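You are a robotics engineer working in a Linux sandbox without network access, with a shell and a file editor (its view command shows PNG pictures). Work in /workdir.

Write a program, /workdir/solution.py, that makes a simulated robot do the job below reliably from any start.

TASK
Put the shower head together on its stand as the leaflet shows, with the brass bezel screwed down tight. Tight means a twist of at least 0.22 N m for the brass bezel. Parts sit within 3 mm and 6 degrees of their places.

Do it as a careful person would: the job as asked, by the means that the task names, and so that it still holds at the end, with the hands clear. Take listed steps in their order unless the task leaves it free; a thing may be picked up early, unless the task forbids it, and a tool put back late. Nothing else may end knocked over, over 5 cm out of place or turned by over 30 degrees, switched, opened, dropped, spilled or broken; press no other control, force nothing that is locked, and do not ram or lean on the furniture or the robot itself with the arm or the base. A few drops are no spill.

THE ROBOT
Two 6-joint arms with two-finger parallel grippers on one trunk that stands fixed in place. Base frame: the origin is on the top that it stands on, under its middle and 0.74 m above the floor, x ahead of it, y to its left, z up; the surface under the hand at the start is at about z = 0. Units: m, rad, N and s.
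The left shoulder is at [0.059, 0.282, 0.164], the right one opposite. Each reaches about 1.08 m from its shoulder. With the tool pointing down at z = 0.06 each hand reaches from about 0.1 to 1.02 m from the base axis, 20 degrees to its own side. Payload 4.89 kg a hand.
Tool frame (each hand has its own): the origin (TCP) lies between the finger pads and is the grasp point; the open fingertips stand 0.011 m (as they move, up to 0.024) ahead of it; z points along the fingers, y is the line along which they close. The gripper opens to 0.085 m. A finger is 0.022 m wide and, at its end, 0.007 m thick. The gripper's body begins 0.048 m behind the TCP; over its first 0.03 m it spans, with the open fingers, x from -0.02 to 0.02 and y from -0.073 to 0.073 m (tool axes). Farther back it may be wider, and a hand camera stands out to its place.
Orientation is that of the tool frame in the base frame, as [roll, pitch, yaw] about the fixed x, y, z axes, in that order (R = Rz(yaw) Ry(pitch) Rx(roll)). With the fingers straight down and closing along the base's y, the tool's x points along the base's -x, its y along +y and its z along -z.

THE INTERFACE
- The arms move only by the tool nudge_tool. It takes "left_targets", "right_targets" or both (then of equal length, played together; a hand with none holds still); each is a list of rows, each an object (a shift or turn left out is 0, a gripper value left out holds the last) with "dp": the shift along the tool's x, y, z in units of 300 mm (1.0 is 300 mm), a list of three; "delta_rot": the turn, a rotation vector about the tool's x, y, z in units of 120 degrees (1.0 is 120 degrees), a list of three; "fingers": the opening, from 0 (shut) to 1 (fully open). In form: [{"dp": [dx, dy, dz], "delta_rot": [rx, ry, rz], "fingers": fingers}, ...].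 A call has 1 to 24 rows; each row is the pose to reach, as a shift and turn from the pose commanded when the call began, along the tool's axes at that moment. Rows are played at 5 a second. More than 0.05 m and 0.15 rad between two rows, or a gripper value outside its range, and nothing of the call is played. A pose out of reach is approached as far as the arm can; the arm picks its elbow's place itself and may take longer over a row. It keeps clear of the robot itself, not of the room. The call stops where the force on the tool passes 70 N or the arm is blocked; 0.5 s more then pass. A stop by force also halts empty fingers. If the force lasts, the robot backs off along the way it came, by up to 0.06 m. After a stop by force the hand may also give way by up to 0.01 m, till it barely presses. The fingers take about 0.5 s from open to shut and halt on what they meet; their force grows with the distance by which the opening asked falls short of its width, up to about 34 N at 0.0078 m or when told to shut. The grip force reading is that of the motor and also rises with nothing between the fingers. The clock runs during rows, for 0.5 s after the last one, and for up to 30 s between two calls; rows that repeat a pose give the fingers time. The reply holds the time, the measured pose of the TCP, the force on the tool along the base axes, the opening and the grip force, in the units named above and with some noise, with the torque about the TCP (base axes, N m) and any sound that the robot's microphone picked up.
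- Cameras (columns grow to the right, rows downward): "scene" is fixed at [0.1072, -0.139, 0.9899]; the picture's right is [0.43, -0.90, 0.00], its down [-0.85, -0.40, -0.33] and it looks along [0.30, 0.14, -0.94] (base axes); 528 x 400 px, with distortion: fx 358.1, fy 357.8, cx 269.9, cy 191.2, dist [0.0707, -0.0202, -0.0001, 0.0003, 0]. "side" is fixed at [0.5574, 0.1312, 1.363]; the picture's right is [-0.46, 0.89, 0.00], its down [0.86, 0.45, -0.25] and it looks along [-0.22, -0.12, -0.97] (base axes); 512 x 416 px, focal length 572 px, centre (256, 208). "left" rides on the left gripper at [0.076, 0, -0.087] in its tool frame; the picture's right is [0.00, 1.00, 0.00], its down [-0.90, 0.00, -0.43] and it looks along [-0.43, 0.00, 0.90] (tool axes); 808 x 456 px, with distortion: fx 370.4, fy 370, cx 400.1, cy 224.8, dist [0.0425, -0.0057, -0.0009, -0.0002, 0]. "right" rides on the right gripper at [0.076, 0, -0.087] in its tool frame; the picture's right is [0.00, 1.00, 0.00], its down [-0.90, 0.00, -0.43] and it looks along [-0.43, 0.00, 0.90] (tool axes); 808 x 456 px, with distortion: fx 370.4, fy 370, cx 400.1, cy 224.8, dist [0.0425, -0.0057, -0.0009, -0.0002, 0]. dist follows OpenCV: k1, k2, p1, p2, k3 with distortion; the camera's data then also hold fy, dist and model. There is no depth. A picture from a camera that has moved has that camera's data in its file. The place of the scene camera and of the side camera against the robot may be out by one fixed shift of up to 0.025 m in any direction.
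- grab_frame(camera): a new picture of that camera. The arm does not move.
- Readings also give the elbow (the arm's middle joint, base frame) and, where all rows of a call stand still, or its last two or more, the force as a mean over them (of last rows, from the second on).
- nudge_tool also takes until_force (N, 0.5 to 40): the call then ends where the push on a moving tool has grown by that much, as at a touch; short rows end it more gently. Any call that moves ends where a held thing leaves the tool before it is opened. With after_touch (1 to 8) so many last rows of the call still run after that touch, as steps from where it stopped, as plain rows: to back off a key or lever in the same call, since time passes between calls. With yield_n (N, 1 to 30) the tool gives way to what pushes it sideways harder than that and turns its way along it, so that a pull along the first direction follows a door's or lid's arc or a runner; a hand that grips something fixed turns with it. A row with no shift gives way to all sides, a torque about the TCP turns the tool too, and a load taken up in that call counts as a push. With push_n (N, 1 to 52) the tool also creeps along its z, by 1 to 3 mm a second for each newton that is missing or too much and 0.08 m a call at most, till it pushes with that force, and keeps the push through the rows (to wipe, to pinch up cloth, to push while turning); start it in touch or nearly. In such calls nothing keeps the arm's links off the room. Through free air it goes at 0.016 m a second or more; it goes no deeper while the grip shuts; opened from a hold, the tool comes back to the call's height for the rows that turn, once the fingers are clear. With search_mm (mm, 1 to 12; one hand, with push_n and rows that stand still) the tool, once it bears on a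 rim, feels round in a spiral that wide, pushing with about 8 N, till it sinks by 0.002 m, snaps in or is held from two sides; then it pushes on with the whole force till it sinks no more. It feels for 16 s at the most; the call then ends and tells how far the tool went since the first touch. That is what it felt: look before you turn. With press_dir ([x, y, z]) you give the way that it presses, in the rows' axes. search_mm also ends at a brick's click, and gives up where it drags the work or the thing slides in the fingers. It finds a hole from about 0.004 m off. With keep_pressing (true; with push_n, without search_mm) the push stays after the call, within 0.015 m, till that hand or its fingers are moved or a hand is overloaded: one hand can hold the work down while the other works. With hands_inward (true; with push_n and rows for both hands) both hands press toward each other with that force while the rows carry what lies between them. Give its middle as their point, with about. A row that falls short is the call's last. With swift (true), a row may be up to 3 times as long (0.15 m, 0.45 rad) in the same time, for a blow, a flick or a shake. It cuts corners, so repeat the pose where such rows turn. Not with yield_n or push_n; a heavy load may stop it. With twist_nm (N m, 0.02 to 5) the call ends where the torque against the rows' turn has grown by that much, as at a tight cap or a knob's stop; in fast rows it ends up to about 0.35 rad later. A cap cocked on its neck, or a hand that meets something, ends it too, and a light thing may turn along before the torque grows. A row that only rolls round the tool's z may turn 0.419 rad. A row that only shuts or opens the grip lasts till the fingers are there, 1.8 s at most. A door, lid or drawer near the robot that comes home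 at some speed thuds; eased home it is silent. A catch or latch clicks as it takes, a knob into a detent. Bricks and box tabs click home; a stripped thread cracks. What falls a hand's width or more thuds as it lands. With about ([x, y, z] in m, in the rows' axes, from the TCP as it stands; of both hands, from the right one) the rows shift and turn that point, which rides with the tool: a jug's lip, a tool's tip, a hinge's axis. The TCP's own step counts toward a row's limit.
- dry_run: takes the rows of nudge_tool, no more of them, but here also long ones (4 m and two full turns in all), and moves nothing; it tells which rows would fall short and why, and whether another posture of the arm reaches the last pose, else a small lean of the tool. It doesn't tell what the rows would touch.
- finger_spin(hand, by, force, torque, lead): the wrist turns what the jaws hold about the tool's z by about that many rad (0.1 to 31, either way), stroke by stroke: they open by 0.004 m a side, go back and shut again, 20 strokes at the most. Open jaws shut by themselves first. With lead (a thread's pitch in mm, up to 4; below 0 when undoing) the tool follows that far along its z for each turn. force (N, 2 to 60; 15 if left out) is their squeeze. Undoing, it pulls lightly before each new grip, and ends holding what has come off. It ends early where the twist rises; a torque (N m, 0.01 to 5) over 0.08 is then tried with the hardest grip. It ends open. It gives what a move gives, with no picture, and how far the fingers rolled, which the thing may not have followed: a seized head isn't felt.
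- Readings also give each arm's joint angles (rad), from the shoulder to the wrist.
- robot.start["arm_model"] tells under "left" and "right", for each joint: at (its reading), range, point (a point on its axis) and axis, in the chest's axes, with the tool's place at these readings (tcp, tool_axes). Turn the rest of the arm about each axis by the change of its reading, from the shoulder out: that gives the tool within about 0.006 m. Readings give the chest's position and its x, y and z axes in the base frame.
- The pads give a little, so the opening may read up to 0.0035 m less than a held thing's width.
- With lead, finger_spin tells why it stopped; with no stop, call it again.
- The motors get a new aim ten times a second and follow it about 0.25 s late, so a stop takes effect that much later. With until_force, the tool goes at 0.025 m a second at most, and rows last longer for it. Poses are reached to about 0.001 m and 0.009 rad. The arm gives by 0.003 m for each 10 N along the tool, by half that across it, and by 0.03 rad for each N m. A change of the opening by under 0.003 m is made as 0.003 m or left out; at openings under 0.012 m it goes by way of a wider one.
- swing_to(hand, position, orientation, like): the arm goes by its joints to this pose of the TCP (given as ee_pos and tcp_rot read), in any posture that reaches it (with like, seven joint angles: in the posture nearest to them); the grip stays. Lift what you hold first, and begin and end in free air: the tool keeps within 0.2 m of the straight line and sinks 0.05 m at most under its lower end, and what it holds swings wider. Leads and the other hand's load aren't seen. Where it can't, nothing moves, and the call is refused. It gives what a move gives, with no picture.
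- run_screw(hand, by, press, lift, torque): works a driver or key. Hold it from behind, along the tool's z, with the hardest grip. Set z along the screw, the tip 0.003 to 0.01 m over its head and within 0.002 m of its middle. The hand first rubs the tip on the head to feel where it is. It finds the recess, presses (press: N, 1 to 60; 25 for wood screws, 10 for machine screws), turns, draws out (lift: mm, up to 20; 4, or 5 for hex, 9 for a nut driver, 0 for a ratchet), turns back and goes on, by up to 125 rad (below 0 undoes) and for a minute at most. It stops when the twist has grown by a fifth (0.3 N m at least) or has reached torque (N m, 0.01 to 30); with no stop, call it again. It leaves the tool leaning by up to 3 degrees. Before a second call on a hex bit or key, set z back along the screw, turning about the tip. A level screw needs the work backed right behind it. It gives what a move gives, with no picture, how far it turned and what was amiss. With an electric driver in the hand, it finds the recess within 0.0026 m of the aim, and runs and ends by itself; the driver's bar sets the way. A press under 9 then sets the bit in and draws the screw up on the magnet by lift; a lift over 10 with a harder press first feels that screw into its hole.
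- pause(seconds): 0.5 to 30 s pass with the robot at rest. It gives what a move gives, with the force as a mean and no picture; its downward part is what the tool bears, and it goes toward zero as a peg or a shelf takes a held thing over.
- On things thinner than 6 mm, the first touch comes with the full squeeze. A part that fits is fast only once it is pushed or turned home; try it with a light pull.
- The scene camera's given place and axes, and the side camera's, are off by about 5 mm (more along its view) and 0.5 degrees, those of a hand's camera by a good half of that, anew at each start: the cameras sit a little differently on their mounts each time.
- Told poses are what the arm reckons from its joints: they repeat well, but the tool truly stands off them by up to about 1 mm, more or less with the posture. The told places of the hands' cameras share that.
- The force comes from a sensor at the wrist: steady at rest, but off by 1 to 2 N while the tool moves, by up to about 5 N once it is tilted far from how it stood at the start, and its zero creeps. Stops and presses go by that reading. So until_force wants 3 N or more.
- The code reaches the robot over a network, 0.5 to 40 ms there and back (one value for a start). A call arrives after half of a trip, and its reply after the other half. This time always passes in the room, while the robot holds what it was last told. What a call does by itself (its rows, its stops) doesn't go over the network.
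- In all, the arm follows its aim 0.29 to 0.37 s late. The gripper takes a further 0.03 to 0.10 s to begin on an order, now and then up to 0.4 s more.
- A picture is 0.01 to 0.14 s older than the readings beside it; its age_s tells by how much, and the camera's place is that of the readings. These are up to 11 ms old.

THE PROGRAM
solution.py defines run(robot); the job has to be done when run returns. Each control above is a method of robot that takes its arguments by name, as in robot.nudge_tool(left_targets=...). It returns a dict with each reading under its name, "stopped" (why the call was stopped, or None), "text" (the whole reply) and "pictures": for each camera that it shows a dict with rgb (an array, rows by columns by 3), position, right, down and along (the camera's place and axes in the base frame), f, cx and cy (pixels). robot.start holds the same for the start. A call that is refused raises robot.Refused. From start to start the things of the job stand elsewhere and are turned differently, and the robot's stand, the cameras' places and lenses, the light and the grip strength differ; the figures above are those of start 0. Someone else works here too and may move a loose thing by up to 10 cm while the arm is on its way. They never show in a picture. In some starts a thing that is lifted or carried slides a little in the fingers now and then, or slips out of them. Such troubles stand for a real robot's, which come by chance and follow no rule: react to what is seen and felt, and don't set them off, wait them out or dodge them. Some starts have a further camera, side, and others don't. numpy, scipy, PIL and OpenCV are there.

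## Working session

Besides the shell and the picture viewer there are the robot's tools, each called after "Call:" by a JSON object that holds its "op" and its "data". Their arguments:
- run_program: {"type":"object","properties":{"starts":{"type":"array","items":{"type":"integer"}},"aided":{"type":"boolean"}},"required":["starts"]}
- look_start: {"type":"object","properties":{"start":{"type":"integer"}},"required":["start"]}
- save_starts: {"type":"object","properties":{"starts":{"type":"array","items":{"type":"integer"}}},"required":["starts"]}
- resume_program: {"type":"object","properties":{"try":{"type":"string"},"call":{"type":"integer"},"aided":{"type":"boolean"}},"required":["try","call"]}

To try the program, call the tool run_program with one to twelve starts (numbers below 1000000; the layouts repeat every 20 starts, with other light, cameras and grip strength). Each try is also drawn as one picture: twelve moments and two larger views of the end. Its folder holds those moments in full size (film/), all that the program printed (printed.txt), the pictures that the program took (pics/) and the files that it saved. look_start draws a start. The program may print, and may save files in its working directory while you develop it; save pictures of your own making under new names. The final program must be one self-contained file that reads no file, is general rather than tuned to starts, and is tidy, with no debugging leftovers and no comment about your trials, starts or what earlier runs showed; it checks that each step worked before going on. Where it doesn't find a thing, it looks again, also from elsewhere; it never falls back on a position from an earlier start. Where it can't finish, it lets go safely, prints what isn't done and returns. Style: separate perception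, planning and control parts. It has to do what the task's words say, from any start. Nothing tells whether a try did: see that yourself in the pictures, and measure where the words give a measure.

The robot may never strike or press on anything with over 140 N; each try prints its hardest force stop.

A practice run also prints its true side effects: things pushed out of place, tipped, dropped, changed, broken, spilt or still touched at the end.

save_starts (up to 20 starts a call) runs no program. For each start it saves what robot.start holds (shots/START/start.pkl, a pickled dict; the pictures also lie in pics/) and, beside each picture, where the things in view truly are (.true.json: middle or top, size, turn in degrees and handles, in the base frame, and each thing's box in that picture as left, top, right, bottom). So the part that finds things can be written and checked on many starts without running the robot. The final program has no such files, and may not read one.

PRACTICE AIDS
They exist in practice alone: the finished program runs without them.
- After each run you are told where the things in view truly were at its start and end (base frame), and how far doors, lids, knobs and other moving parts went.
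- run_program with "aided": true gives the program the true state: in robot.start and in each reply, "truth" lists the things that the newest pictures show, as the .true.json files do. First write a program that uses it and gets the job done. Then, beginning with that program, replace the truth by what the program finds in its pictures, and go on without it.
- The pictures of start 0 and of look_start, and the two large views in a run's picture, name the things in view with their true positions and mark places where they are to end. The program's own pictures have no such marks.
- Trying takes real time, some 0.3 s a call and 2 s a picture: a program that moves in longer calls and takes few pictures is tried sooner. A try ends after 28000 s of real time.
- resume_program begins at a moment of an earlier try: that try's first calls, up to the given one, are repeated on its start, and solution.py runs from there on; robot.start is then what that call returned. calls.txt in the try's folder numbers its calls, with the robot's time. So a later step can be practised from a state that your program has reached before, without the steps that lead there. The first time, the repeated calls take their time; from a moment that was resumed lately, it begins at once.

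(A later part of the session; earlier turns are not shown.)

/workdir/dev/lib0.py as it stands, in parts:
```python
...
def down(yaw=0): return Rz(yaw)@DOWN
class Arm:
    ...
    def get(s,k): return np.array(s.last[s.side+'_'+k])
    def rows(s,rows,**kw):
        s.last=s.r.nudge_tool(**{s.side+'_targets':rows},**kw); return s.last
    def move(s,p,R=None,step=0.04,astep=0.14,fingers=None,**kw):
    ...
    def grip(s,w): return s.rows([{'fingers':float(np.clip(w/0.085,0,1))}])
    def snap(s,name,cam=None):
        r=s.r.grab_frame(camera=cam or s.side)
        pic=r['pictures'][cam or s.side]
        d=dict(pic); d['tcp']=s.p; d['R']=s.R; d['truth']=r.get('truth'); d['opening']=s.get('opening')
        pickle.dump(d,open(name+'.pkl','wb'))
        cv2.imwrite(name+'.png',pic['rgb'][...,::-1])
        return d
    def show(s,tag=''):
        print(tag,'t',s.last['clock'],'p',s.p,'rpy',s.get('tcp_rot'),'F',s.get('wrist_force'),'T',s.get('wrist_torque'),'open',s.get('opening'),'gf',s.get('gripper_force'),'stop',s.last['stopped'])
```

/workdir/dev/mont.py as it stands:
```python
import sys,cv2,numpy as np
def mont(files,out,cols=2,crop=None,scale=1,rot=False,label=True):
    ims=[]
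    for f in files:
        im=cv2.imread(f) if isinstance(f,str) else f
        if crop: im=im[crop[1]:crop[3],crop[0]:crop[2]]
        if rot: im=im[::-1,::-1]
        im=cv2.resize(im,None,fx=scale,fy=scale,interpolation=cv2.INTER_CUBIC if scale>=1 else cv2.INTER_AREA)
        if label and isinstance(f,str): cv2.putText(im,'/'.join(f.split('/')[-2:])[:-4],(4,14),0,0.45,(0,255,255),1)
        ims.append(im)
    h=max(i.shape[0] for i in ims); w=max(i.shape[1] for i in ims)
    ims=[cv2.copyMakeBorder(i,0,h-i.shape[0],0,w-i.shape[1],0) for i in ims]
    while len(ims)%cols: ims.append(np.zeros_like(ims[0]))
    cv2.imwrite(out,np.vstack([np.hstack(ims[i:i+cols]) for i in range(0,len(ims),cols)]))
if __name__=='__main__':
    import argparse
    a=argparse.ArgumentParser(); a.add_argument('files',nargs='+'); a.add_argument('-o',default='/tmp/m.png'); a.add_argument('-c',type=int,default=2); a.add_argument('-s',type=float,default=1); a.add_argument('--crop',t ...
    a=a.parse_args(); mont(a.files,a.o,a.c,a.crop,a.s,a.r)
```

View /tmp/m0.png

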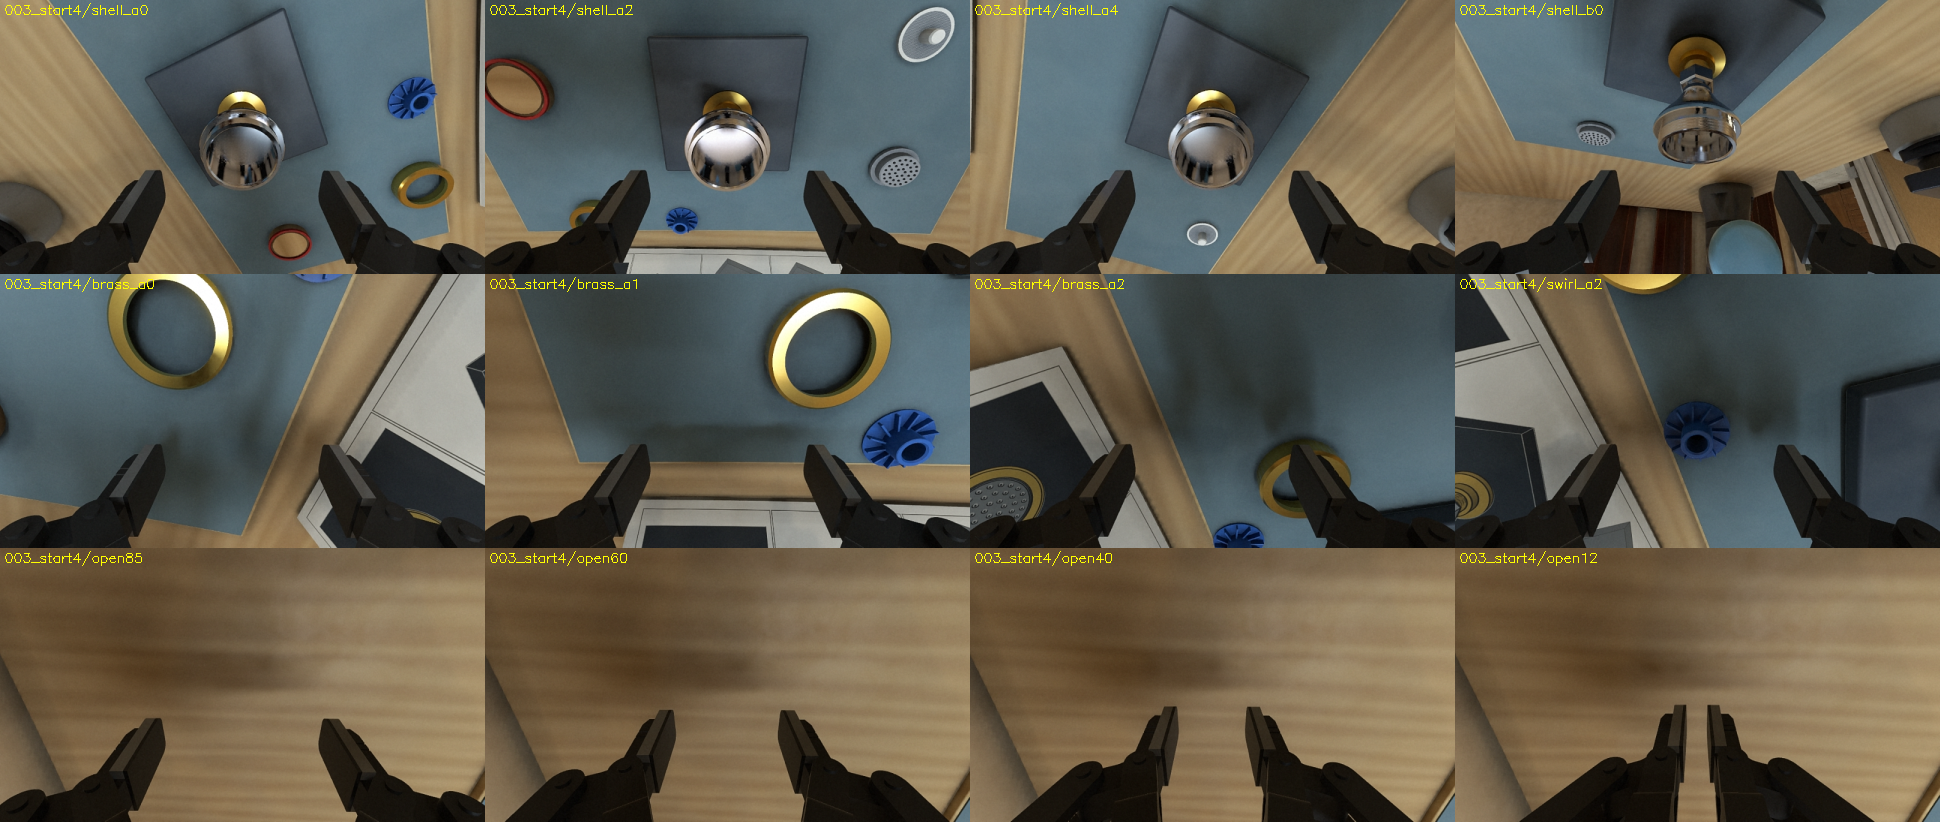

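```bash
cd /workdir; D=runs/003_start4; grep -v 'stop None' $D/printed.txt | grep 'stop ' | cut -c1-480; grep -E '^(filter t 53|sealing t 13)' $D/printed.txt | cut -c1-300
```

```text
touch t 167.6 p [ 0.3003 -0.5007  0.0242] rpy [-3.141  0.004  3.14 ] F [0.5 0.  0.8] T [-0.02  0.04  0.01] open 0.02 gf 0.2 stop stopped in row 11 (right hand): the force on the tool changed by as much as was asked; the commanded pose now lies on the row's line, as far along as the tool got
touch t 175.4 p [ 0.3    -0.5008  0.0244] rpy [-3.138 -0.003  3.138] F [-0.1 -0.2  0.4] T [ 0.02 -0.01  0.01] open 0.0121 gf 0.0 stop stopped in row 10 (right hand): the force on the tool changed by as much as was asked; the commanded pose now lies on the row's line, as far along as the tool got
touch t 183.6 p [ 0.3006 -0.5003  0.024 ] rpy [3.138 0.    3.138] F [0.2 0.3 0.5] T [-0.02  0.03  0.01] open 0.0 gf 27.2 stop stopped in row 11 (right hand): the force on the tool changed by as much as was asked; the commanded pose now lies on the row's line, as far along as the tool got
filter t 53.8 p [0.2488 0.1885 0.0497] rpy [ 3.14   0.452 -3.028] F [-0.8 -1.3 -1.5] T [ 0.22 -0.2   0.07] open 0.0851 gf 0.0 stop None
sealing t 130.6 p [ 0.3138 -0.21    0.0498] rpy [ 3.138  0.452 -1.642] F [-0.8  0.5  1.4] T [-0.1  -0.16 -0.09] open 0.0851 gf 0.1 stop None
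sealing t 132.8 p [ 0.3118 -0.2078  0.0501] rpy [ 3.138  0.452 -1.789] F [-0.6  0.4  0.7] T [-0.05 -0.14 -0.07] open 0.0851 gf 0.1 stop None
```

```bash
cd /workdir; cat > dev/geo.py <<'E'
import numpy as np, cv2, pickle
from scipy.spatial.transform import Rotation as Rot
from scipy.optimize import least_squares
from scipy.ndimage import map_coordinates
np.set_printoptions(precision=4,suppress=True,linewidth=200)
class V:
    def __init__(s,f):
        d=pickle.load(open(f,'rb')); s.d=d; s.rgb=d['rgb']; s.R0=np.array([d['right'],d['down'],d['along']]).T; s.p0=np.array(d['position'])
        u,_,vt=np.linalg.svd(s.R0); s.R0=u@vt
        s.lab=cv2.GaussianBlur(cv2.cvtColor(s.rgb.astype(np.float32)/255,cv2.COLOR_RGB2Lab),(0,0),0.8)
        s.c=np.zeros(6)
    def proj(s,P,c=None):
        c=s.c if c is None else c
        q=((P-s.p0)@s.R0-c[:3])@Rot.from_rotvec(c[3:]).as_matrix()
        x,y=q[...,0]/q[...,2],q[...,1]/q[...,2]; k1,k2,p1,p2,k3=s.d['dist']; r2=x*x+y*y; g=1+k1*r2+k2*r2*r2
        return np.stack([s.d['f']*(x*g+2*p1*x*y+p2*(r2+2*x*x))+s.d['cx'],s.d['fy']*(y*g+p1*(r2+2*y*y)+2*p2*x*y)+s.d['cy']],-1)
    def samp(s,uv): return np.stack([map_coordinates(s.lab[...,k],[uv[...,1],uv[...,0]],order=1,mode='nearest') for k in range(3)],-1)
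def circ(c,r,z,a): return np.stack([c[0]+r*np.cos(a),c[1]+r*np.sin(a),z+0*a],-1)
def draw(v,Ps,box,sc=4,gain=1.0):
    im=cv2.resize(np.clip(v.rgb[box[1]:box[3],box[0]:box[2],::-1]*gain,0,255).astype(np.uint8),None,fx=sc,fy=sc,interpolation=cv2.INTER_CUBIC)
    for P in Ps:
        for u in (v.proj(P)-box[:2]+0.5)*sc-0.5: cv2.circle(im,tuple(np.round(u).astype(int)),1,(0,255,0),-1)
    return im
E
cat > /tmp/a.py <<'E'
import sys; sys.path.insert(0,'dev')
from geo import *; from mont import mont
D='runs/003_start4/'
c=[0.335,0.015]; a=np.linspace(0,2*np.pi,40,endpoint=False)
t=np.linspace(-.07,.07,15)
sq=lambda z:np.vstack([np.stack([c[0]+t,c[1]+s+0*t,z+0*t],-1) for s in(-.07,.07)]+[np.stack([c[0]+s+0*t,c[1]+t,z+0*t],-1) for s in(-.07,.07)])
ims=[]
for n in ['shell_a2','shell_a0']:
    v=V(D+n+'.pkl'); print({k:x for k,x in v.d.items() if k not in('rgb','truth')})
    ims.append(draw(v,[circ(c,.0255,.114,a),circ(c,.029,.099,a),circ(c,.021,.025,a),sq(.022)],np.array([230,20,570,340]),3))
mont(ims,'/tmp/m0.png')
E
python3 /tmp/a.py
```

```text
{'position': array([0.2574, 0.0162, 0.2361]), 'right': array([ 0.0042,  1.    , -0.0044]), 'down': array([ 0.9014, -0.0019,  0.4331]), 'along': array([ 0.4331, -0.0057, -0.9014]), 'f': 370.4, 'cx': 400.1, 'cy': 224.8, 'fy': 370.0, 'dist': array([ 0.0425, -0.0057, -0.0009, -0.0002,  0.    ]), 'model': 'radial', 'age_s': 0.052, 'tcp': array([0.3347, 0.0149, 0.1495]), 'R': array([[-1.    ,  0.0036,  0.004 ],
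       [ 0.0036,  1.    , -0.0056],
       [-0.004 , -0.0056, -1.    ]]), 'opening': array(0.0851)}
{'position': array([0.3663, 0.0843, 0.2377]), 'right': array([ 0.9091, -0.4165, -0.0035]), 'down': array([-0.3759, -0.824 ,  0.4239]), 'along': array([-0.1795, -0.3841, -0.9056]), 'f': 370.4, 'cx': 400.1, 'cy': 224.8, 'fy': 370.0, 'dist': array([ 0.0425, -0.0057, -0.0009, -0.0002,  0.    ]), 'model': 'radial', 'age_s': 0.048, 'tcp': array([0.3352, 0.0148, 0.1506]), 'R': array([[ 0.4158,  0.9095, -0.0004],
       [ 0.9094, -0.4158,  0.0079],
       [ 0.007 , -0.0036, -1.    ]]), 'opening': array(0.0851)}
```

View /tmp/m0.png

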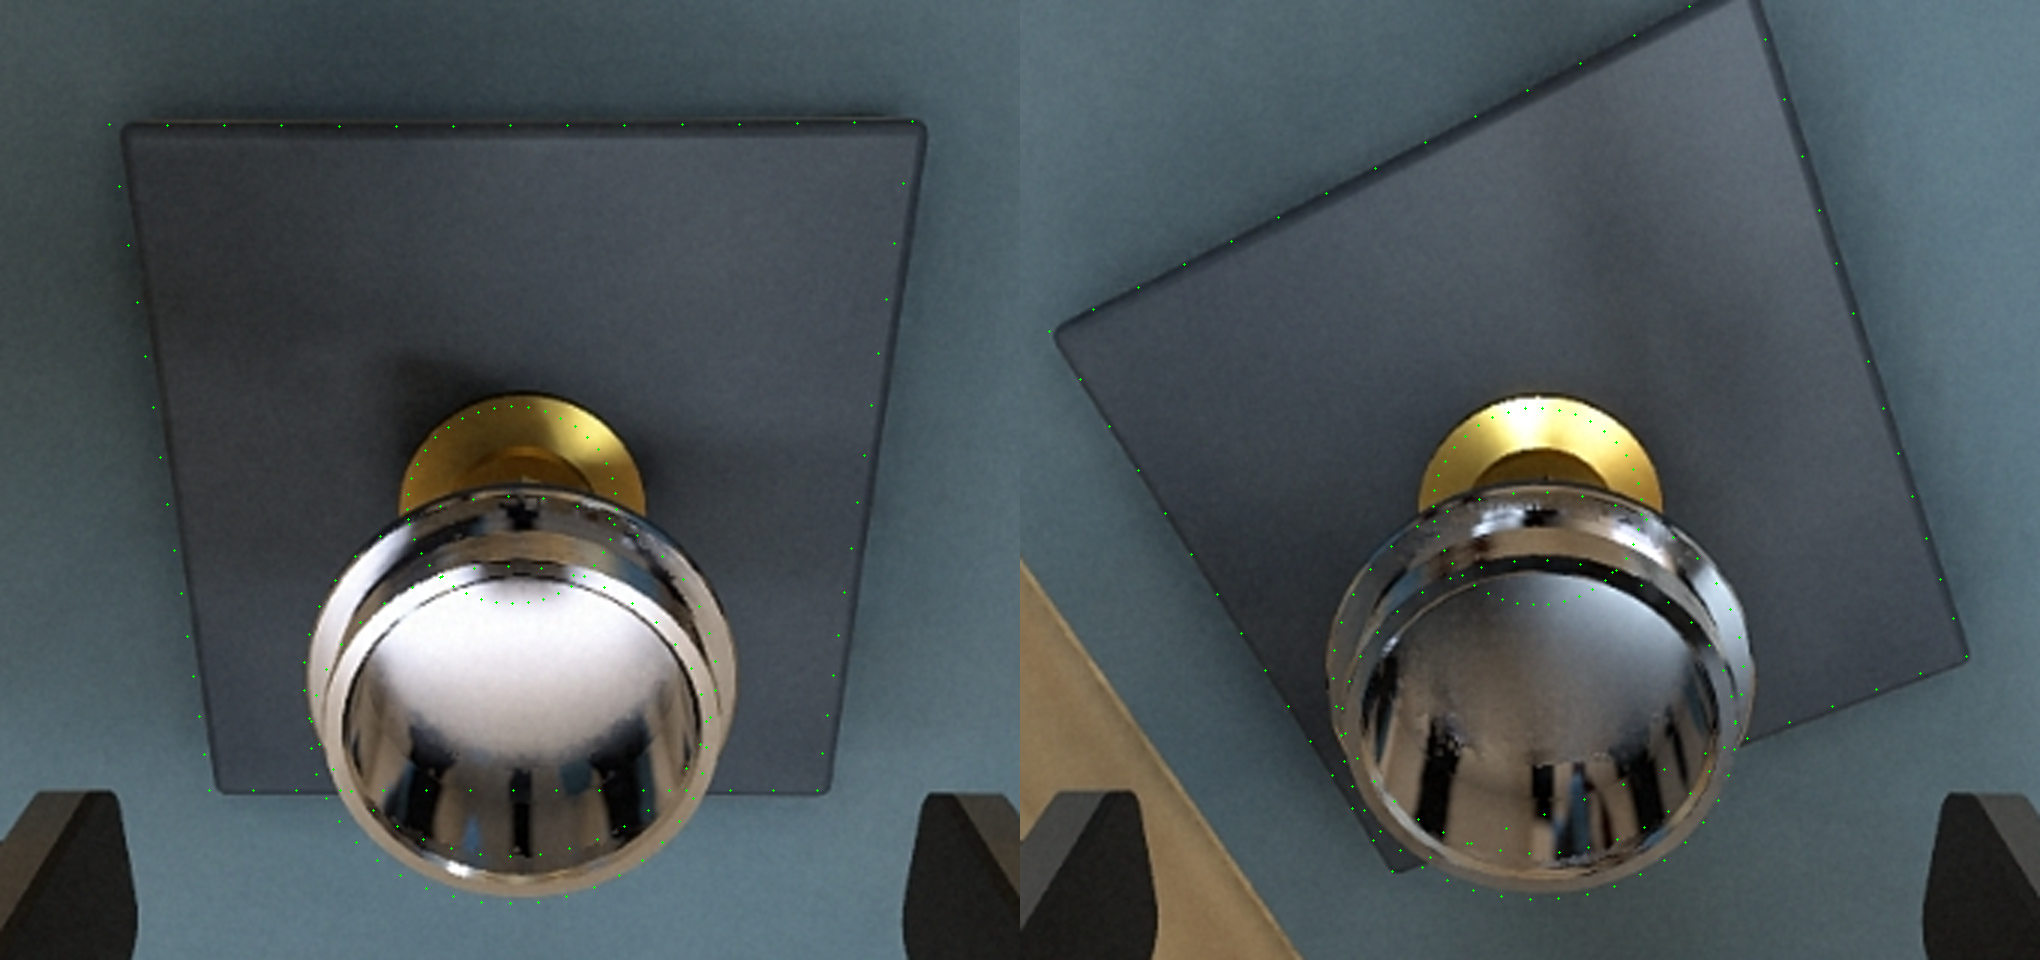

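```bash
cd /workdir; cat >> dev/geo.py <<'E'
def normals(v,P,T,c=None):
    u=v.proj(P,c); t=v.proj(P+1e-4*T,c)-u; t/=np.linalg.norm(t,axis=1,keepdims=True); return u,np.stack([t[:,1],-t[:,0]],1)
def edges(v,u,n,w):
    ts=np.arange(-w-1,w+1.01,0.5); L=v.samp(u[:,None]+ts[None,:,None]*n[:,None]); g=np.linalg.norm(L[:,2:]-L[:,:-2],axis=2); ts=ts[1:-1]
    pk=(g[:,1:-1]>=g[:,:-2])&(g[:,1:-1]>g[:,2:]); sc=np.where(pk,np.sqrt(g[:,1:-1])*np.exp(-0.5*(ts[1:-1]/w)**2*2),0); k=sc.argmax(1)+1; i=np.arange(len(u))
    a,b,c=g[i,k-1],g[i,k],g[i,k+1]; t=ts[k]+0.5*0.5*(a-c)/np.minimum(a-2*b+c,-1e-6)
    ok=(sc.max(1)>0)&(b>1.2)&(u[:,0]>5)&(u[:,0]<802)&(u[:,1]>5)&(u[:,1]<450)
    return u+t[:,None]*n,ok
def arc(v,c,r,z,a0,a1,n=60):
    az=np.arctan2(v.p0[1]-c[1],v.p0[0]-c[0]); a=az+np.radians(np.linspace(a0,a1,n)); return circ(c,r,z,a),np.stack([-np.sin(a),np.cos(a),0*a],1)
def ba(vs,model,x0,ws,prior=None,cam=None):
    x=np.array(x0,float)
    for w in ws:
        obs=[]
        for v in vs:
            P,T=model(v,x); u,n=normals(v,P,T,x[:6]); e,ok=edges(v,u,n,w); obs.append((e,n,ok))
        def res(x):
            r=[(((v.proj(model(v,x)[0],x[:6])-e)*n).sum(1))[ok] for v,(e,n,ok) in zip(vs,obs)]
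            return np.concatenate(r+[(x-x0)/prior])
        s=least_squares(res,x,loss='cauchy',f_scale=max(0.4,w/5),x_scale=1e-3); x=s.x
    for v in vs: v.c=x[:6]
    print('med res',np.median(np.abs(s.fun)))
    return x
def rzmap(vs,c,rs,zs):
    a=np.linspace(0,2*np.pi,90,endpoint=False); E=np.zeros((len(zs),len(rs)))
    T=np.stack([-np.sin(a),np.cos(a),0*a],1)
    for v in vs:
        for i,z in enumerate(zs):
            P=np.concatenate([circ(c,r,z,a) for r in rs]); u,n=normals(v,P,np.tile(T,(len(rs),1)))
            g=np.linalg.norm(v.samp(u+0.5*n)-v.samp(u-0.5*n),axis=1); E[i]+=np.sqrt(g).reshape(len(rs),-1).mean(1)
    return E/len(vs)
def peaks(E,rs,zs,k=10):
    from scipy.ndimage import maximum_filter
    m=(E==maximum_filter(E,5)); I=np.argwhere(m); I=I[np.argsort(-E[m])][:k]
    return [(round(rs[j]*1e3,2),round(zs[i]*1e3,2),round(float(E[i,j]),2)) for i,j in I]
E
cat > /tmp/a.py <<'E'
import sys; sys.path.insert(0,'dev')
from geo import *; from mont import mont
D='runs/003_start4/'
vs=[V(D+f'shell_a{i}.pkl') for i in range(5)]+[V(D+f'shell_b{i}.pkl') for i in range(2)]
def model(v,x):
    c=x[6:8]; h,zp,rf,zf,rs,zs,rr,zr=x[8:16]; t=np.linspace(-.062,.062,40); Ps=[];Ts=[]
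    for ax in(0,1):
        for s in(-1,1):
            P=np.zeros((40,3)); P[:,ax]=c[ax]+s*h; P[:,1-ax]=c[1-ax]+t; near=s*(v.p0[ax]-[.335,.015][ax])>0.07; P[:,2]=0.010 if near else zp
            T=np.zeros((40,3)); T[:,1-ax]=1
            if not near: Ps.append(P); Ts.append(T)
    for r,z,a0,a1 in[(rf,zf,-80,80),(rs,zs,-100,100),(rr,zr,125,235)]:
        P,T=arc(v,c,r,z,a0,a1); Ps.append(P); Ts.append(T)
    return np.vstack(Ps),np.vstack(Ts)
x0=np.array([0,0,0,0,0,0,.335,.015,.07,.022,.024,.025,.0295,.099,.0255,.114]); x0[0]=-0.0015
pr=np.array([.003]*3+[.005]*3+[.003]*2+[1e-5,.003,.003,.003,.003,.003,.003,.003])
x=ba(vs,model,x0,[6,5,4,3,2,2,1.5],pr); print(x*1e3); np.save('/tmp/cal.npy',x[:6])
rs=np.arange(.019,.032,.0001); zs=np.arange(.094,.119,.0002)
print(peaks(rzmap(vs,x[6:8],rs,zs),rs,zs))
rs=np.arange(.010,.028,.0001); zs=np.arange(.019,.035,.0002)
print(peaks(rzmap(vs,x[6:8],rs,zs),rs,zs))
mont([draw(v,[model(v,x)[0]],np.array([230,20,570,340]),2) for v in (vs[0],vs[2],vs[5])],'/tmp/m0.png',3)
for name,c0,R,Z,z0 in [('filter',[.268,.19],.022,.013,.01),('nozzle',[.406,.207],.0255,.013,.01),('swirl',[.496,-.047],.022,.011,.01),('brass',[.439,-.108],.0215,.025,.01),('sealing',[.315,-.19],.0295,.021,.01)]:
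    vs=[V(D+f'{name}_{i}.pkl') for i in ['a0','a1','a2','b0','b1']]
    if name=='nozzle': vs=vs[1:]
    for v in vs: v.c=x[:6]
    best=max(((rzmap(vs,np.array(c0)+[dx,dy],np.arange(-4,5)*.0002+R,np.arange(-3,4)*.0005+Z).max(),dx,dy) for dx in np.arange(-5,6)*.0003 for dy in np.arange(-5,6)*.0003))
    rs=np.arange(.003,.032,.0001); zs=np.arange(.007,.030,.0002)
    print(name,best,peaks(rzmap(vs,np.array(c0)+best[1:],rs,zs),rs,zs,8))
E
time python3 /tmp/a.py | sed 's/np.float64//g'
```

```text
med res 0.1783957711557782
[ -0.5023   0.4904  -1.2225  -0.1002  -3.603   -2.8406 334.6118  15.6277  70.0001  26.1084  24.1187  31.6584  30.176   99.3582  25.6988 114.0672]
[((23.3), (114.2), 2.72), ((22.4), (113.2), 2.66), ((25.6), (114.2), 2.65), ((23.0), (112.6), 2.48), ((30.0), (101.4), 2.43), ((29.6), (102.4), 2.27), ((24.1), (111.0), 2.11), ((26.4), (107.6), 2.1), ((26.2), (106.4), 2.09), ((24.7), (112.2), 2.06)]
[((24.1), (31.6), 2.96), ((14.4), (32.0), 2.08), ((15.0), (33.8), 2.06), ((21.5), (19.6), 1.95), ((12.6), (24.6), 1.92), ((11.2), (35.0), 1.69), ((10.8), (19.0), 1.63), ((14.8), (19.0), 1.62), ((10.0), (33.6), 1.6), ((11.2), (27.0), 1.56)]
filter ((3.422508478164673), (-0.0003), (0.0006)) [((21.9), (14.2), 3.44), ((19.2), (14.4), 2.94), ((5.1), (27.2), 2.49), ((6.1), (26.0), 2.28), ((21.0), (12.6), 2.09), ((21.8), (10.8), 1.94), ((20.0), (16.4), 1.9), ((18.7), (11.6), 1.56)]
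nozzle ((1.459936946630478), (0.0014999999999999998), (0.0006)) [((4.4), (25.6), 1.83), ((4.1), (24.4), 1.75), ((3.1), (27.8), 1.72), ((3.0), (29.8), 1.68), ((4.1), (22.2), 1.67), ((7.8), (28.2), 1.66), ((11.0), (25.4), 1.64), ((18.1), (22.4), 1.62)]
swirl ((2.494809103012085), (-0.0006), (0.0006)) [((6.5), (25.4), 2.89), ((22.0), (12.2), 2.5), ((10.1), (26.0), 2.36), ((7.4), (26.6), 2.21), ((3.4), (29.8), 1.72), ((8.7), (24.2), 1.72), ((3.6), (20.6), 1.6), ((8.7), (29.0), 1.58)]
brass ((3.015234279632568), (-0.0006), (0.0009)) [((21.8), (25.2), 3.12), ((28.1), (25.2), 2.82), ((29.9), (23.2), 2.61), ((21.4), (22.6), 1.95), ((29.4), (10.0), 1.62), ((28.9), (9.0), 1.59), ((27.3), (10.0), 1.58), ((27.9), (21.0), 1.46)]
sealing ((3.381569480895996), (-0.0006), (0.0006)) [((29.7), (22.2), 3.41), ((23.5), (21.2), 3.16), ((26.5), (22.2), 2.96), ((26.3), (20.0), 2.77), ((29.2), (18.4), 2.52), ((27.5), (24.4), 2.52), ((24.8), (24.8), 2.29), ((24.1), (23.2), 2.1)]
real	0m41.045s
user	0m42.551s
sys	0m0.148s
```

View /tmp/m0.png

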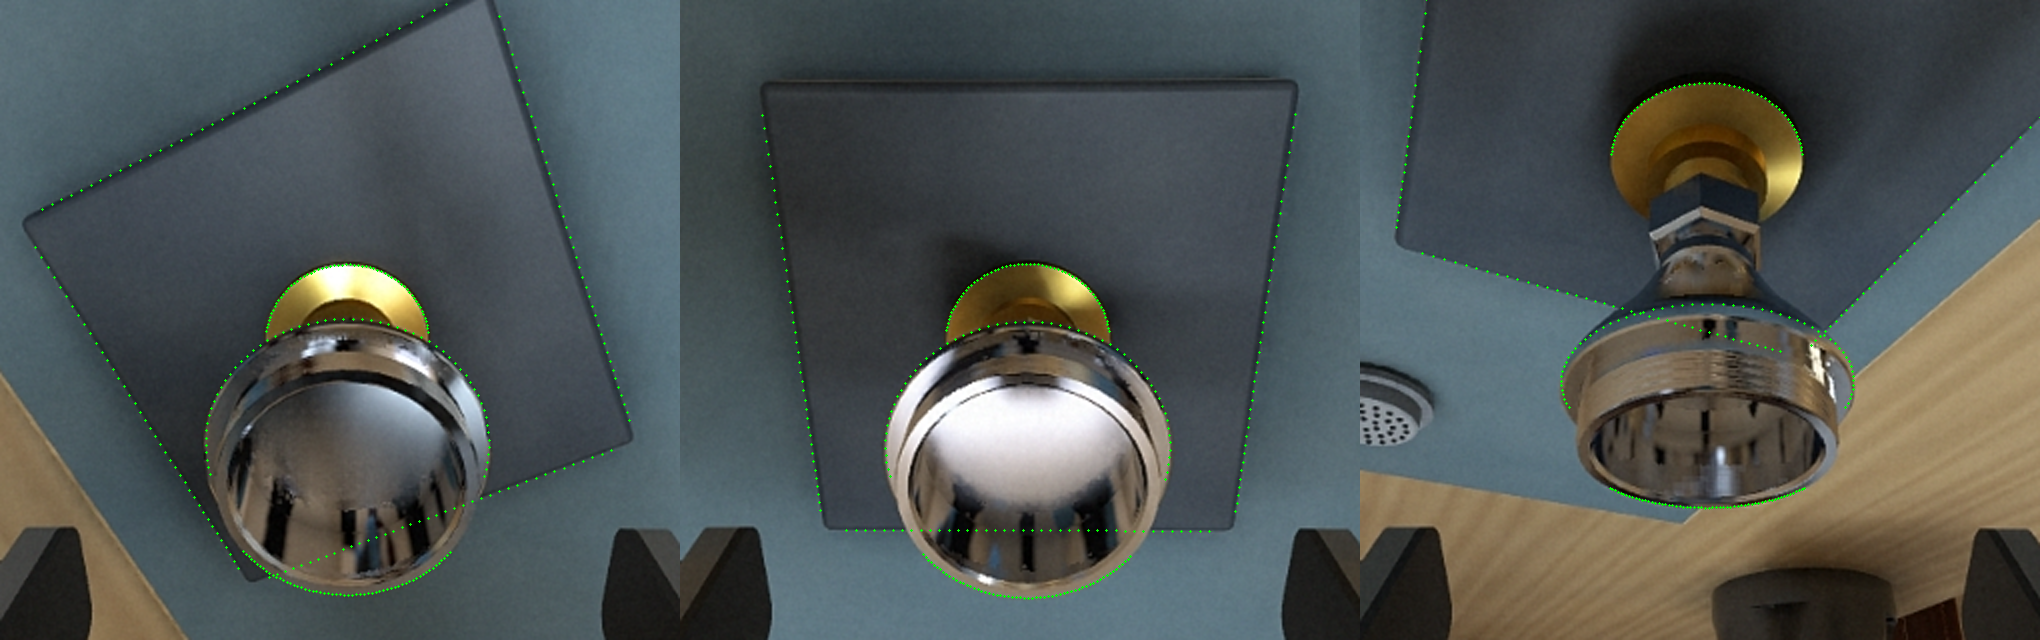

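```bash
cd /workdir; cat > dev/e3.py <<'E'
def tip(w): return 0.011+np.sqrt(0.0575**2-(w/2-0.0055)**2)-0.044
def note(A):
    ls=[l for l in A.last['text'].split('\n') if not l.startswith(('left_','right_','chest','clock')) and 'joints allow' not in l]
    if ls: print('   NOTE',ls)
def run(robot):
    T={t['name']:t for t in robot.start['truth']}
    L=Arm(robot,'left'); A=Arm(robot,'right')
    sh=np.array(T['shower head shell']['centre'])
    L.move([0.45,0.45,0.40],down()); A.move([A.p[0],A.p[1],0.4]); A.move([0.4,-0.2,0.35],down())
    def err(p,R): return np.round((A.p-p)*1e3,1), np.round(Rot.from_matrix(A.R@R.T).as_rotvec()*1e3)
    for k in range(3):
        p=np.array([sh[0],sh[1],0.17]); R=down(0.3*k)
        A.move(p+[0.03*k,-0.05,0.05],R); A.move(p,R); print('arrive',*err(p,R))
        for i in range(5):
            A.move(p,R); print('  corr',*err(p,R))
        for i in range(3):
            A.rows([{},{}]); print('  still',*err(p,R))
        for i in range(4):
            A.rows([{'dp':[0,0,0.002*j/0.3]} for j in range(1,4)]); print('  down6',*err(p,R))
        for i in range(5):
            A.rows([{'dp':[0.0002/0.3,0,0]}]); print('  x.2',*err(p,R))
    for w in [0.085,0.066,0.05,0.03]:
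        A.move([0.36,-0.15,0.2],down(0)); A.grip(w); A.move([0.38,-0.16,0.045],down(0))
        A.move([0.38,-0.16,0.01],down(0),step=0.002,until_force=4); A.show(f'touch pred {tip(w)+0.01:.4f}'); note(A)
    A.move([0.38,-0.16,0.1],down(0)); A.grip(0.085)
    A.move([0.3,-0.5,0.1],down(0)); note(A);A.move([0.3,-0.5,0.04],down(0)); note(A)
    A.move([0.3,-0.5,0.0],down(0),step=0.002,until_force=4); A.show('touch'); note(A)
    A.move([0.3,-0.5,0.1],down(0))
    c=np.array(T['sealing ring']['centre'])
    A.move([c[0],c[1],0.1],down(0)); A.grip(0.066); A.move([c[0],c[1],0.0165+tip(0.059)],down(0)); A.move([c[0],c[1],0.0165+tip(0.059)],down(0)); A.snap('r0')
    for w in [0.062,0.059,0.056,0.053,0.05]:
        A.grip(w); A.rows([{},{}]); A.show(f'ring {w}'); note(A); A.snap(f'r{int(w*1000)}')
    A.grip(0.066); A.grip(0.058); A.show('ring 58'); A.move([c[0],c[1],0.08],down(0)); A.show('lifted'); note(A); A.snap('rl'); print([t for t in A.r.grab_frame(camera='right')['truth'] if 'ring' in t['name']])
E
cat dev/lib0.py dev/e3.py > solution.py
```

```text
(no output)
```

Call:
{"op": "run_program", "data": {"starts": [8], "aided": true}}

```text
start 8: the program ran to its end; ended at 122 s after 107 calls; force stops 0; side effects: none; picture: runs/004_start8/film.png
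truly, at the start (base frame, m): filter screen middle [0.252, -0.149, 0.019], turned 34.0 degrees; swirl insert middle [0.453, -0.065, 0.018], turned 154.0 degrees; nozzle plate middle [0.485, 0.035, 0.018], turned -178.0 degrees; sealing ring middle [0.315, -0.24, 0.021], turned -90.0 degrees; brass bezel middle [0.444, -0.227, 0.018], turned 14.0 degrees; shower head leaflet middle [0.636, 0.001, 0.133], turned -90.0 degrees; shower head shell middle [0.335, -0.035, 0.062], turned -90.0 degrees; shower head board middle [0.37, -0.035, 0.011], turned -90.0 degrees
truly, at the end (base frame, m): filter screen middle [0.252, -0.149, 0.019], turned 34.0 degrees; swirl insert middle [0.453, -0.065, 0.018], turned 154.0 degrees; nozzle plate middle [0.485, 0.035, 0.018], turned -178.0 degrees; sealing ring middle [0.314, -0.24, 0.021], turned -90.0 degrees; brass bezel middle [0.444, -0.227, 0.018], turned 14.0 degrees; shower head shell middle [0.335, -0.035, 0.062], turned -90.0 degrees; shower head board middle [0.37, -0.035, 0.011], turned -90.0 degrees; shower head leaflet middle [0.636, 0.001, 0.133], turned -90.0 degrees
 as much as was asked; the commanded pose now lies on the row's line, as far along as the tool got"]
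touch pred 0.0311 t 85.4 p [ 0.3805 -0.1594  0.0306] rpy [-3.141  0.002 -3.138] F [-0.2 -0.1  1. ] T [ 0.   -0.06  0.01] open 0.0503 gf 0.0 stop stopped in row 10 (right hand): the force on the tool changed by as much as was asked; the commanded pose now lies on the row's line, as far along as the tool got
   NOTE ["stopped in row 10 (right hand): the force on the tool changed by as much as was asked; the commanded pose now lies on the row's line, as far along as the tool got"]
touch pred 0.0337 t 91.8 p [ 0.3807 -0.1595  0.0333] rpy [ 3.14   0.003 -3.14 ] F [-0.1 -1.   1.6] T [ 0.11 -0.04  0.01] open 0.0304 gf 0.2 stop stopped in row 8 (right hand): the force on the tool changed by as much as was asked; the commanded pose now lies on the row's line, as far along as the tool got
   NOTE ["stopped in row 8 (right hand): the force on the tool changed by as much as was asked; the commanded pose now lies on the row's line, as far along as the tool got"]
touch t 100.5 p [ 0.3001 -0.5004  0.0229] rpy [-3.138  0.005 -3.138] F [-0.3 -0.2  0.4] T [ 0.04 -0.06 -0.01] open 0.0852 gf 0.0 stop None
   NOTE ["right hand out of reach, approached as far as the arm can: row 11 (row 11: the arm would meet the robot's body; short by 0.004 m and 0.0 rad)"]
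ring 0.062 t 108.7 p [ 0.3157 -0.2405  0.0363] rpy [-3.138 -0.005  3.136] F [-0.3 -0.3  0.3] T [ 0.07 -0.05 -0.01] open 0.0624 gf 0.1 stop None
ring 0.059 t 111.3 p [ 0.3157 -0.2405  0.0363] rpy [-3.138 -0.005  3.136] F [-0.1 -0.1  0.3] T [ 0.03 -0.02 -0.01] open 0.0592 gf 0.0 stop None
ring 0.056 t 113.9 p [ 0.3157 -0.2405  0.0364] rpy [-3.138 -0.005  3.136] F [-0.2  0.   0.6] T [0.01 0.   0.  ] open 0.0592 gf 11.6 stop None
ring 0.053 t 116.7 p [ 0.3157 -0.2405  0.0364] rpy [-3.138 -0.005  3.136] F [-0.1  0.1  0.4] T [ 0.01 -0.01  0.  ] open 0.0592 gf 18.8 stop None
ring 0.05 t 118.7 p [ 0.3156 -0.2405  0.0365] rpy [-3.14  -0.005  3.136] F [-0.4  0.   0.7] T [ 0.01 -0.05  0.  ] open 0.0592 gf 30.3 stop None
ring 58 t 120.9 p [ 0.3157 -0.2405  0.0364] rpy [-3.14  -0.005  3.136] F [0.1 0.2 0.5] T [-0.01 -0.01 -0.01] open 0.0592 gf 2.9 stop None
lifted t 122.0 p [ 0.3145 -0.24    0.0796] rpy [-3.14   0.007 -3.138] F [ 0.  -0.3 -0.1] T [ 0.05  0.02 -0.01] open 0.058 gf 0.1 stop None
[{'name': 'sealing ring', 'centre': [0.314, -0.24, 0.021], 'size': [0.059, 0.059, 0.004], 'yaw': -90.0, 'tilt': 0, 'foot_top_z': [0.019, 0.023]}]
```

```bash
cd /workdir; D=$(ls -d runs/* | tail -1); cut -c1-330 $D/printed.txt | head -56;  python3 dev/mont.py $D/r{0,62,59,56,53,50,l}.png -c 4 --crop 280 150 530 380 -s 2 -o /tmp/m0.png
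```

```text
arrive [0.2 0.  0.2] [ 2.  2. -2.]
  corr [0.3 0.2 0. ] [ 4. -0. -2.]
  corr [0.3 0.2 0. ] [-2. -7. -2.]
  corr [-0.2 -0.4  0.1] [-4.  5.  9.]
  corr [-0.3 -0.4  0. ] [ 4. -0. -2.]
  corr [0.3 0.4 0. ] [ 4. -0. -2.]
  still [0.3 0.4 0. ] [ 4. -0. -2.]
  still [0.3 0.4 0. ] [ 4. -0. -2.]
  still [0.3 0.4 0. ] [ 4. -0. -2.]
  down6 [ 0.4  0.3 -5.7] [ 4. -0. -2.]
  down6 [  0.3   0.4 -11.9] [ 4. -0. -2.]
  down6 [  0.5   0.5 -18. ] [ 4. -0. -2.]
  down6 [  0.2   0.3 -23.6] [ 4. -0. -2.]
  x.2 [  0.1   0.3 -23.6] [ 4. -0. -2.]
  x.2 [  0.1   0.3 -23.6] [ 4. -0. -2.]
  x.2 [  0.1   0.3 -23.6] [ 4. -0. -2.]
  x.2 [  0.1   0.3 -23.6] [ 4. -0. -2.]
  x.2 [ -0.9   0.4 -23.8] [ 4. -0. -2.]
arrive [-0.1 -0.5 -1. ] [-3. -3. -0.]
  corr [0.1 0.6 0.2] [ 1. -2.  1.]
  corr [ 0.1 -0.6  0. ] [ 1. -2.  1.]
  corr [-0.3  0.1  0.1] [ 1. -2.  1.]
  corr [0.3 0.8 0.1] [-1.  8.  1.]
  corr [ 0.1 -0.7 -0.2] [ 1. -2.  1.]
  still [ 0.2 -0.6  0. ] [ 1. -2.  1.]
  still [ 0.2 -0.6 -0.1] [ 1. -2.  1.]
  still [ 0.2 -0.6 -0.1] [ 1. -2.  1.]
  down6 [ 0.5 -0.5 -5.9] [ 1. -2.  1.]
  down6 [  0.4  -0.4 -12. ] [ 1. -2.  1.]
  down6 [  0.4  -0.5 -18.3] [ 1. -2.  1.]
  down6 [  0.3  -0.7 -24.2] [ 1. -2.  1.]
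  x.2 [  0.2  -0.8 -24.2] [ 1. -2.  1.]
  x.2 [  0.2  -0.8 -24.2] [ 1. -2.  1.]
  x.2 [ -0.4  -1.3 -24.3] [ 1. -2.  1.]
  x.2 [ -0.4  -1.3 -24.3] [ 1. -2.  1.]
  x.2 [ -0.4  -1.3 -24.3] [ 1. -2.  1.]
arrive [-0.1  0.  -0.4] [-5.  1.  1.]
  corr [ 0.3 -0.2 -0.2] [-4.  2.  1.]
  corr [ 0.4 -0.4  0.7] [ 4. -3.  1.]
  corr [-0.2  0.5 -0.5] [ 4. -3.  1.]
  corr [ 0.3 -0.4  0.6] [-3.  2.  1.]
  corr [-0.7  0.6 -0.7] [-3.  2.  1.]
  still [-0.7  0.6 -0.6] [-3.  2.  1.]
  still [-0.7  0.6 -0.6] [-3.  2.  1.]
  still [-0.7  0.6 -0.6] [-3.  2.  1.]
  down6 [-0.6  0.8 -6.7] [-3.  2.  1.]
  down6 [ -0.7   0.6 -12.8] [-3.  2.  1.]
  down6 [ -0.5   0.7 -18.9] [-3.  2.  1.]
  down6 [ -0.8   0.6 -24. ] [-3.  2.  1.]
  x.2 [ -0.7   0.6 -24. ] [-3.  2.  1.]
  x.2 [ -0.7   0.6 -24. ] [-3.  2.  1.]
  x.2 [ -0.7   0.6 -24. ] [-3.  2.  1.]
  x.2 [ -1.3  -0.1 -24.1] [-3.  2.  1.]
  x.2 [ -1.3  -0.2 -24. ] [-3.  2.  1.]
touch pred 0.0210 t 71.6 p [ 0.3802 -0.1599  0.0304] rpy [ 3.138  0.005 -3.138] F [-1.  -0.8 -0.3] T [ 0.03 -0.1   0.  ] open 0.0852 gf 0.0 stop stopped in row 10 (right hand): the force on the tool changed by as much as was asked; the commanded pose now lies on the row's line, as far along as the tool got
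   NOTE ["stopped in row 10 (right hand): the force on the tool changed by as much as was asked; the commanded pose now lies on the row's line, as far along as the tool got"]
```

View /tmp/m0.png

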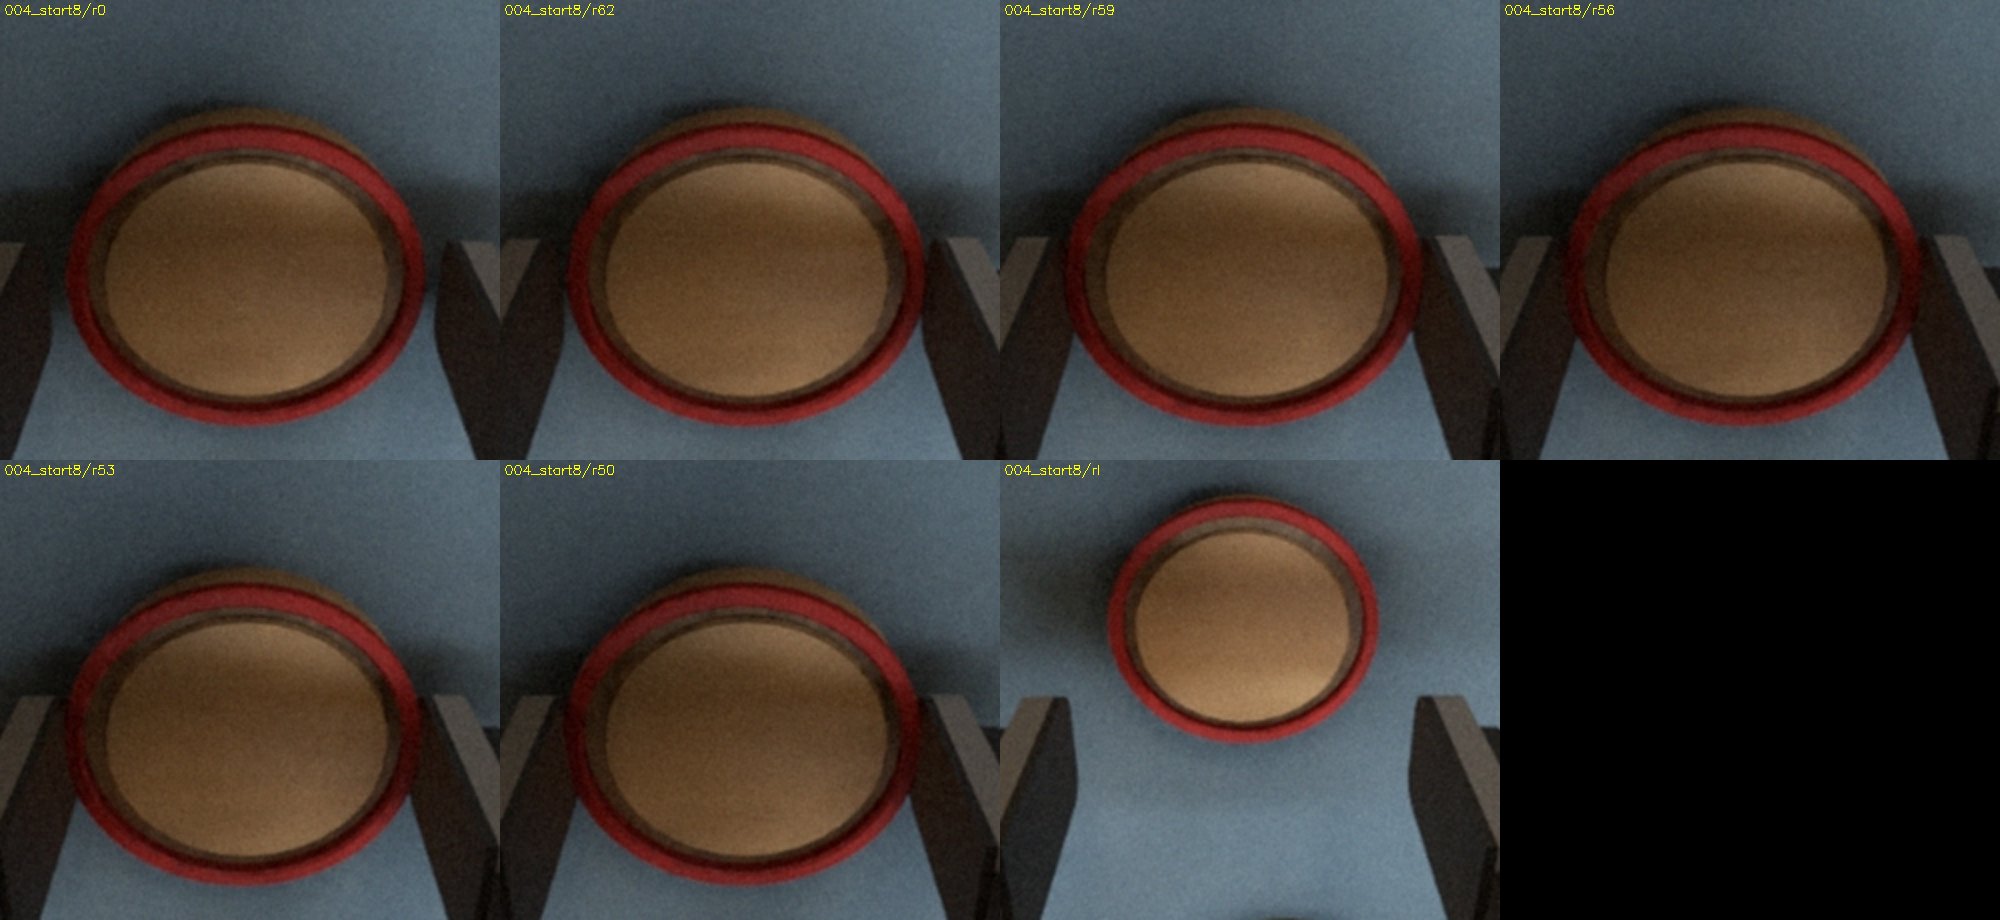

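```bash
cd /workdir; cat > dev/e4.py <<'E'
def run(robot):
    A=Arm(robot,'right')
    A.move([A.p[0],A.p[1],0.4]); A.move([0.335,-0.1,0.35],down());A.move([0.335,-0.035,0.2],down())
    p0=A.p; R0=A.R; cmd=np.zeros(3); 
    def log(tag): print(tag,np.round(cmd*1e3,1),np.round(R0.T@(A.p-p0)*1e3,1),np.round(Rot.from_matrix(R0.T@A.R).as_rotvec()*1e3),A.get('joint angles'))
    def step(d,tag):
        A.rows([{'dp':list(np.array(d)/300)}]); cmd[:]+=np.array(d)/1e3; log(tag)
    for i in range(12): step([0.25,0,0],'x+')
    for i in range(8): step([-0.25,0,0],'x-')
    for i in range(10): step([0,0.25,0],'y+')
    for i in range(10): step([0,0,0.25],'z+')
    for i in range(4):
        A.rows([{'dp':[0,0,-5/300]},{'dp':[0,0,0]}]); log('bob z')
    for i in range(4):
        A.rows([{'dp':[5/300,0,0]},{'dp':[0,0,0]}]); log('bob x')
    for i in range(6):
        A.rows([{'dp':[0,0,-5/300]},{'dp':[0.25/300,0,0]}]); cmd[0]+=.00025; log('bob z x+')
    for i in range(10):
        A.rows([{'delta_rot':[0.002/2.0944,0,0]}]); log('rx+2')
E
cat dev/lib0.py dev/e4.py > solution.py
```

```text
(no output)
```

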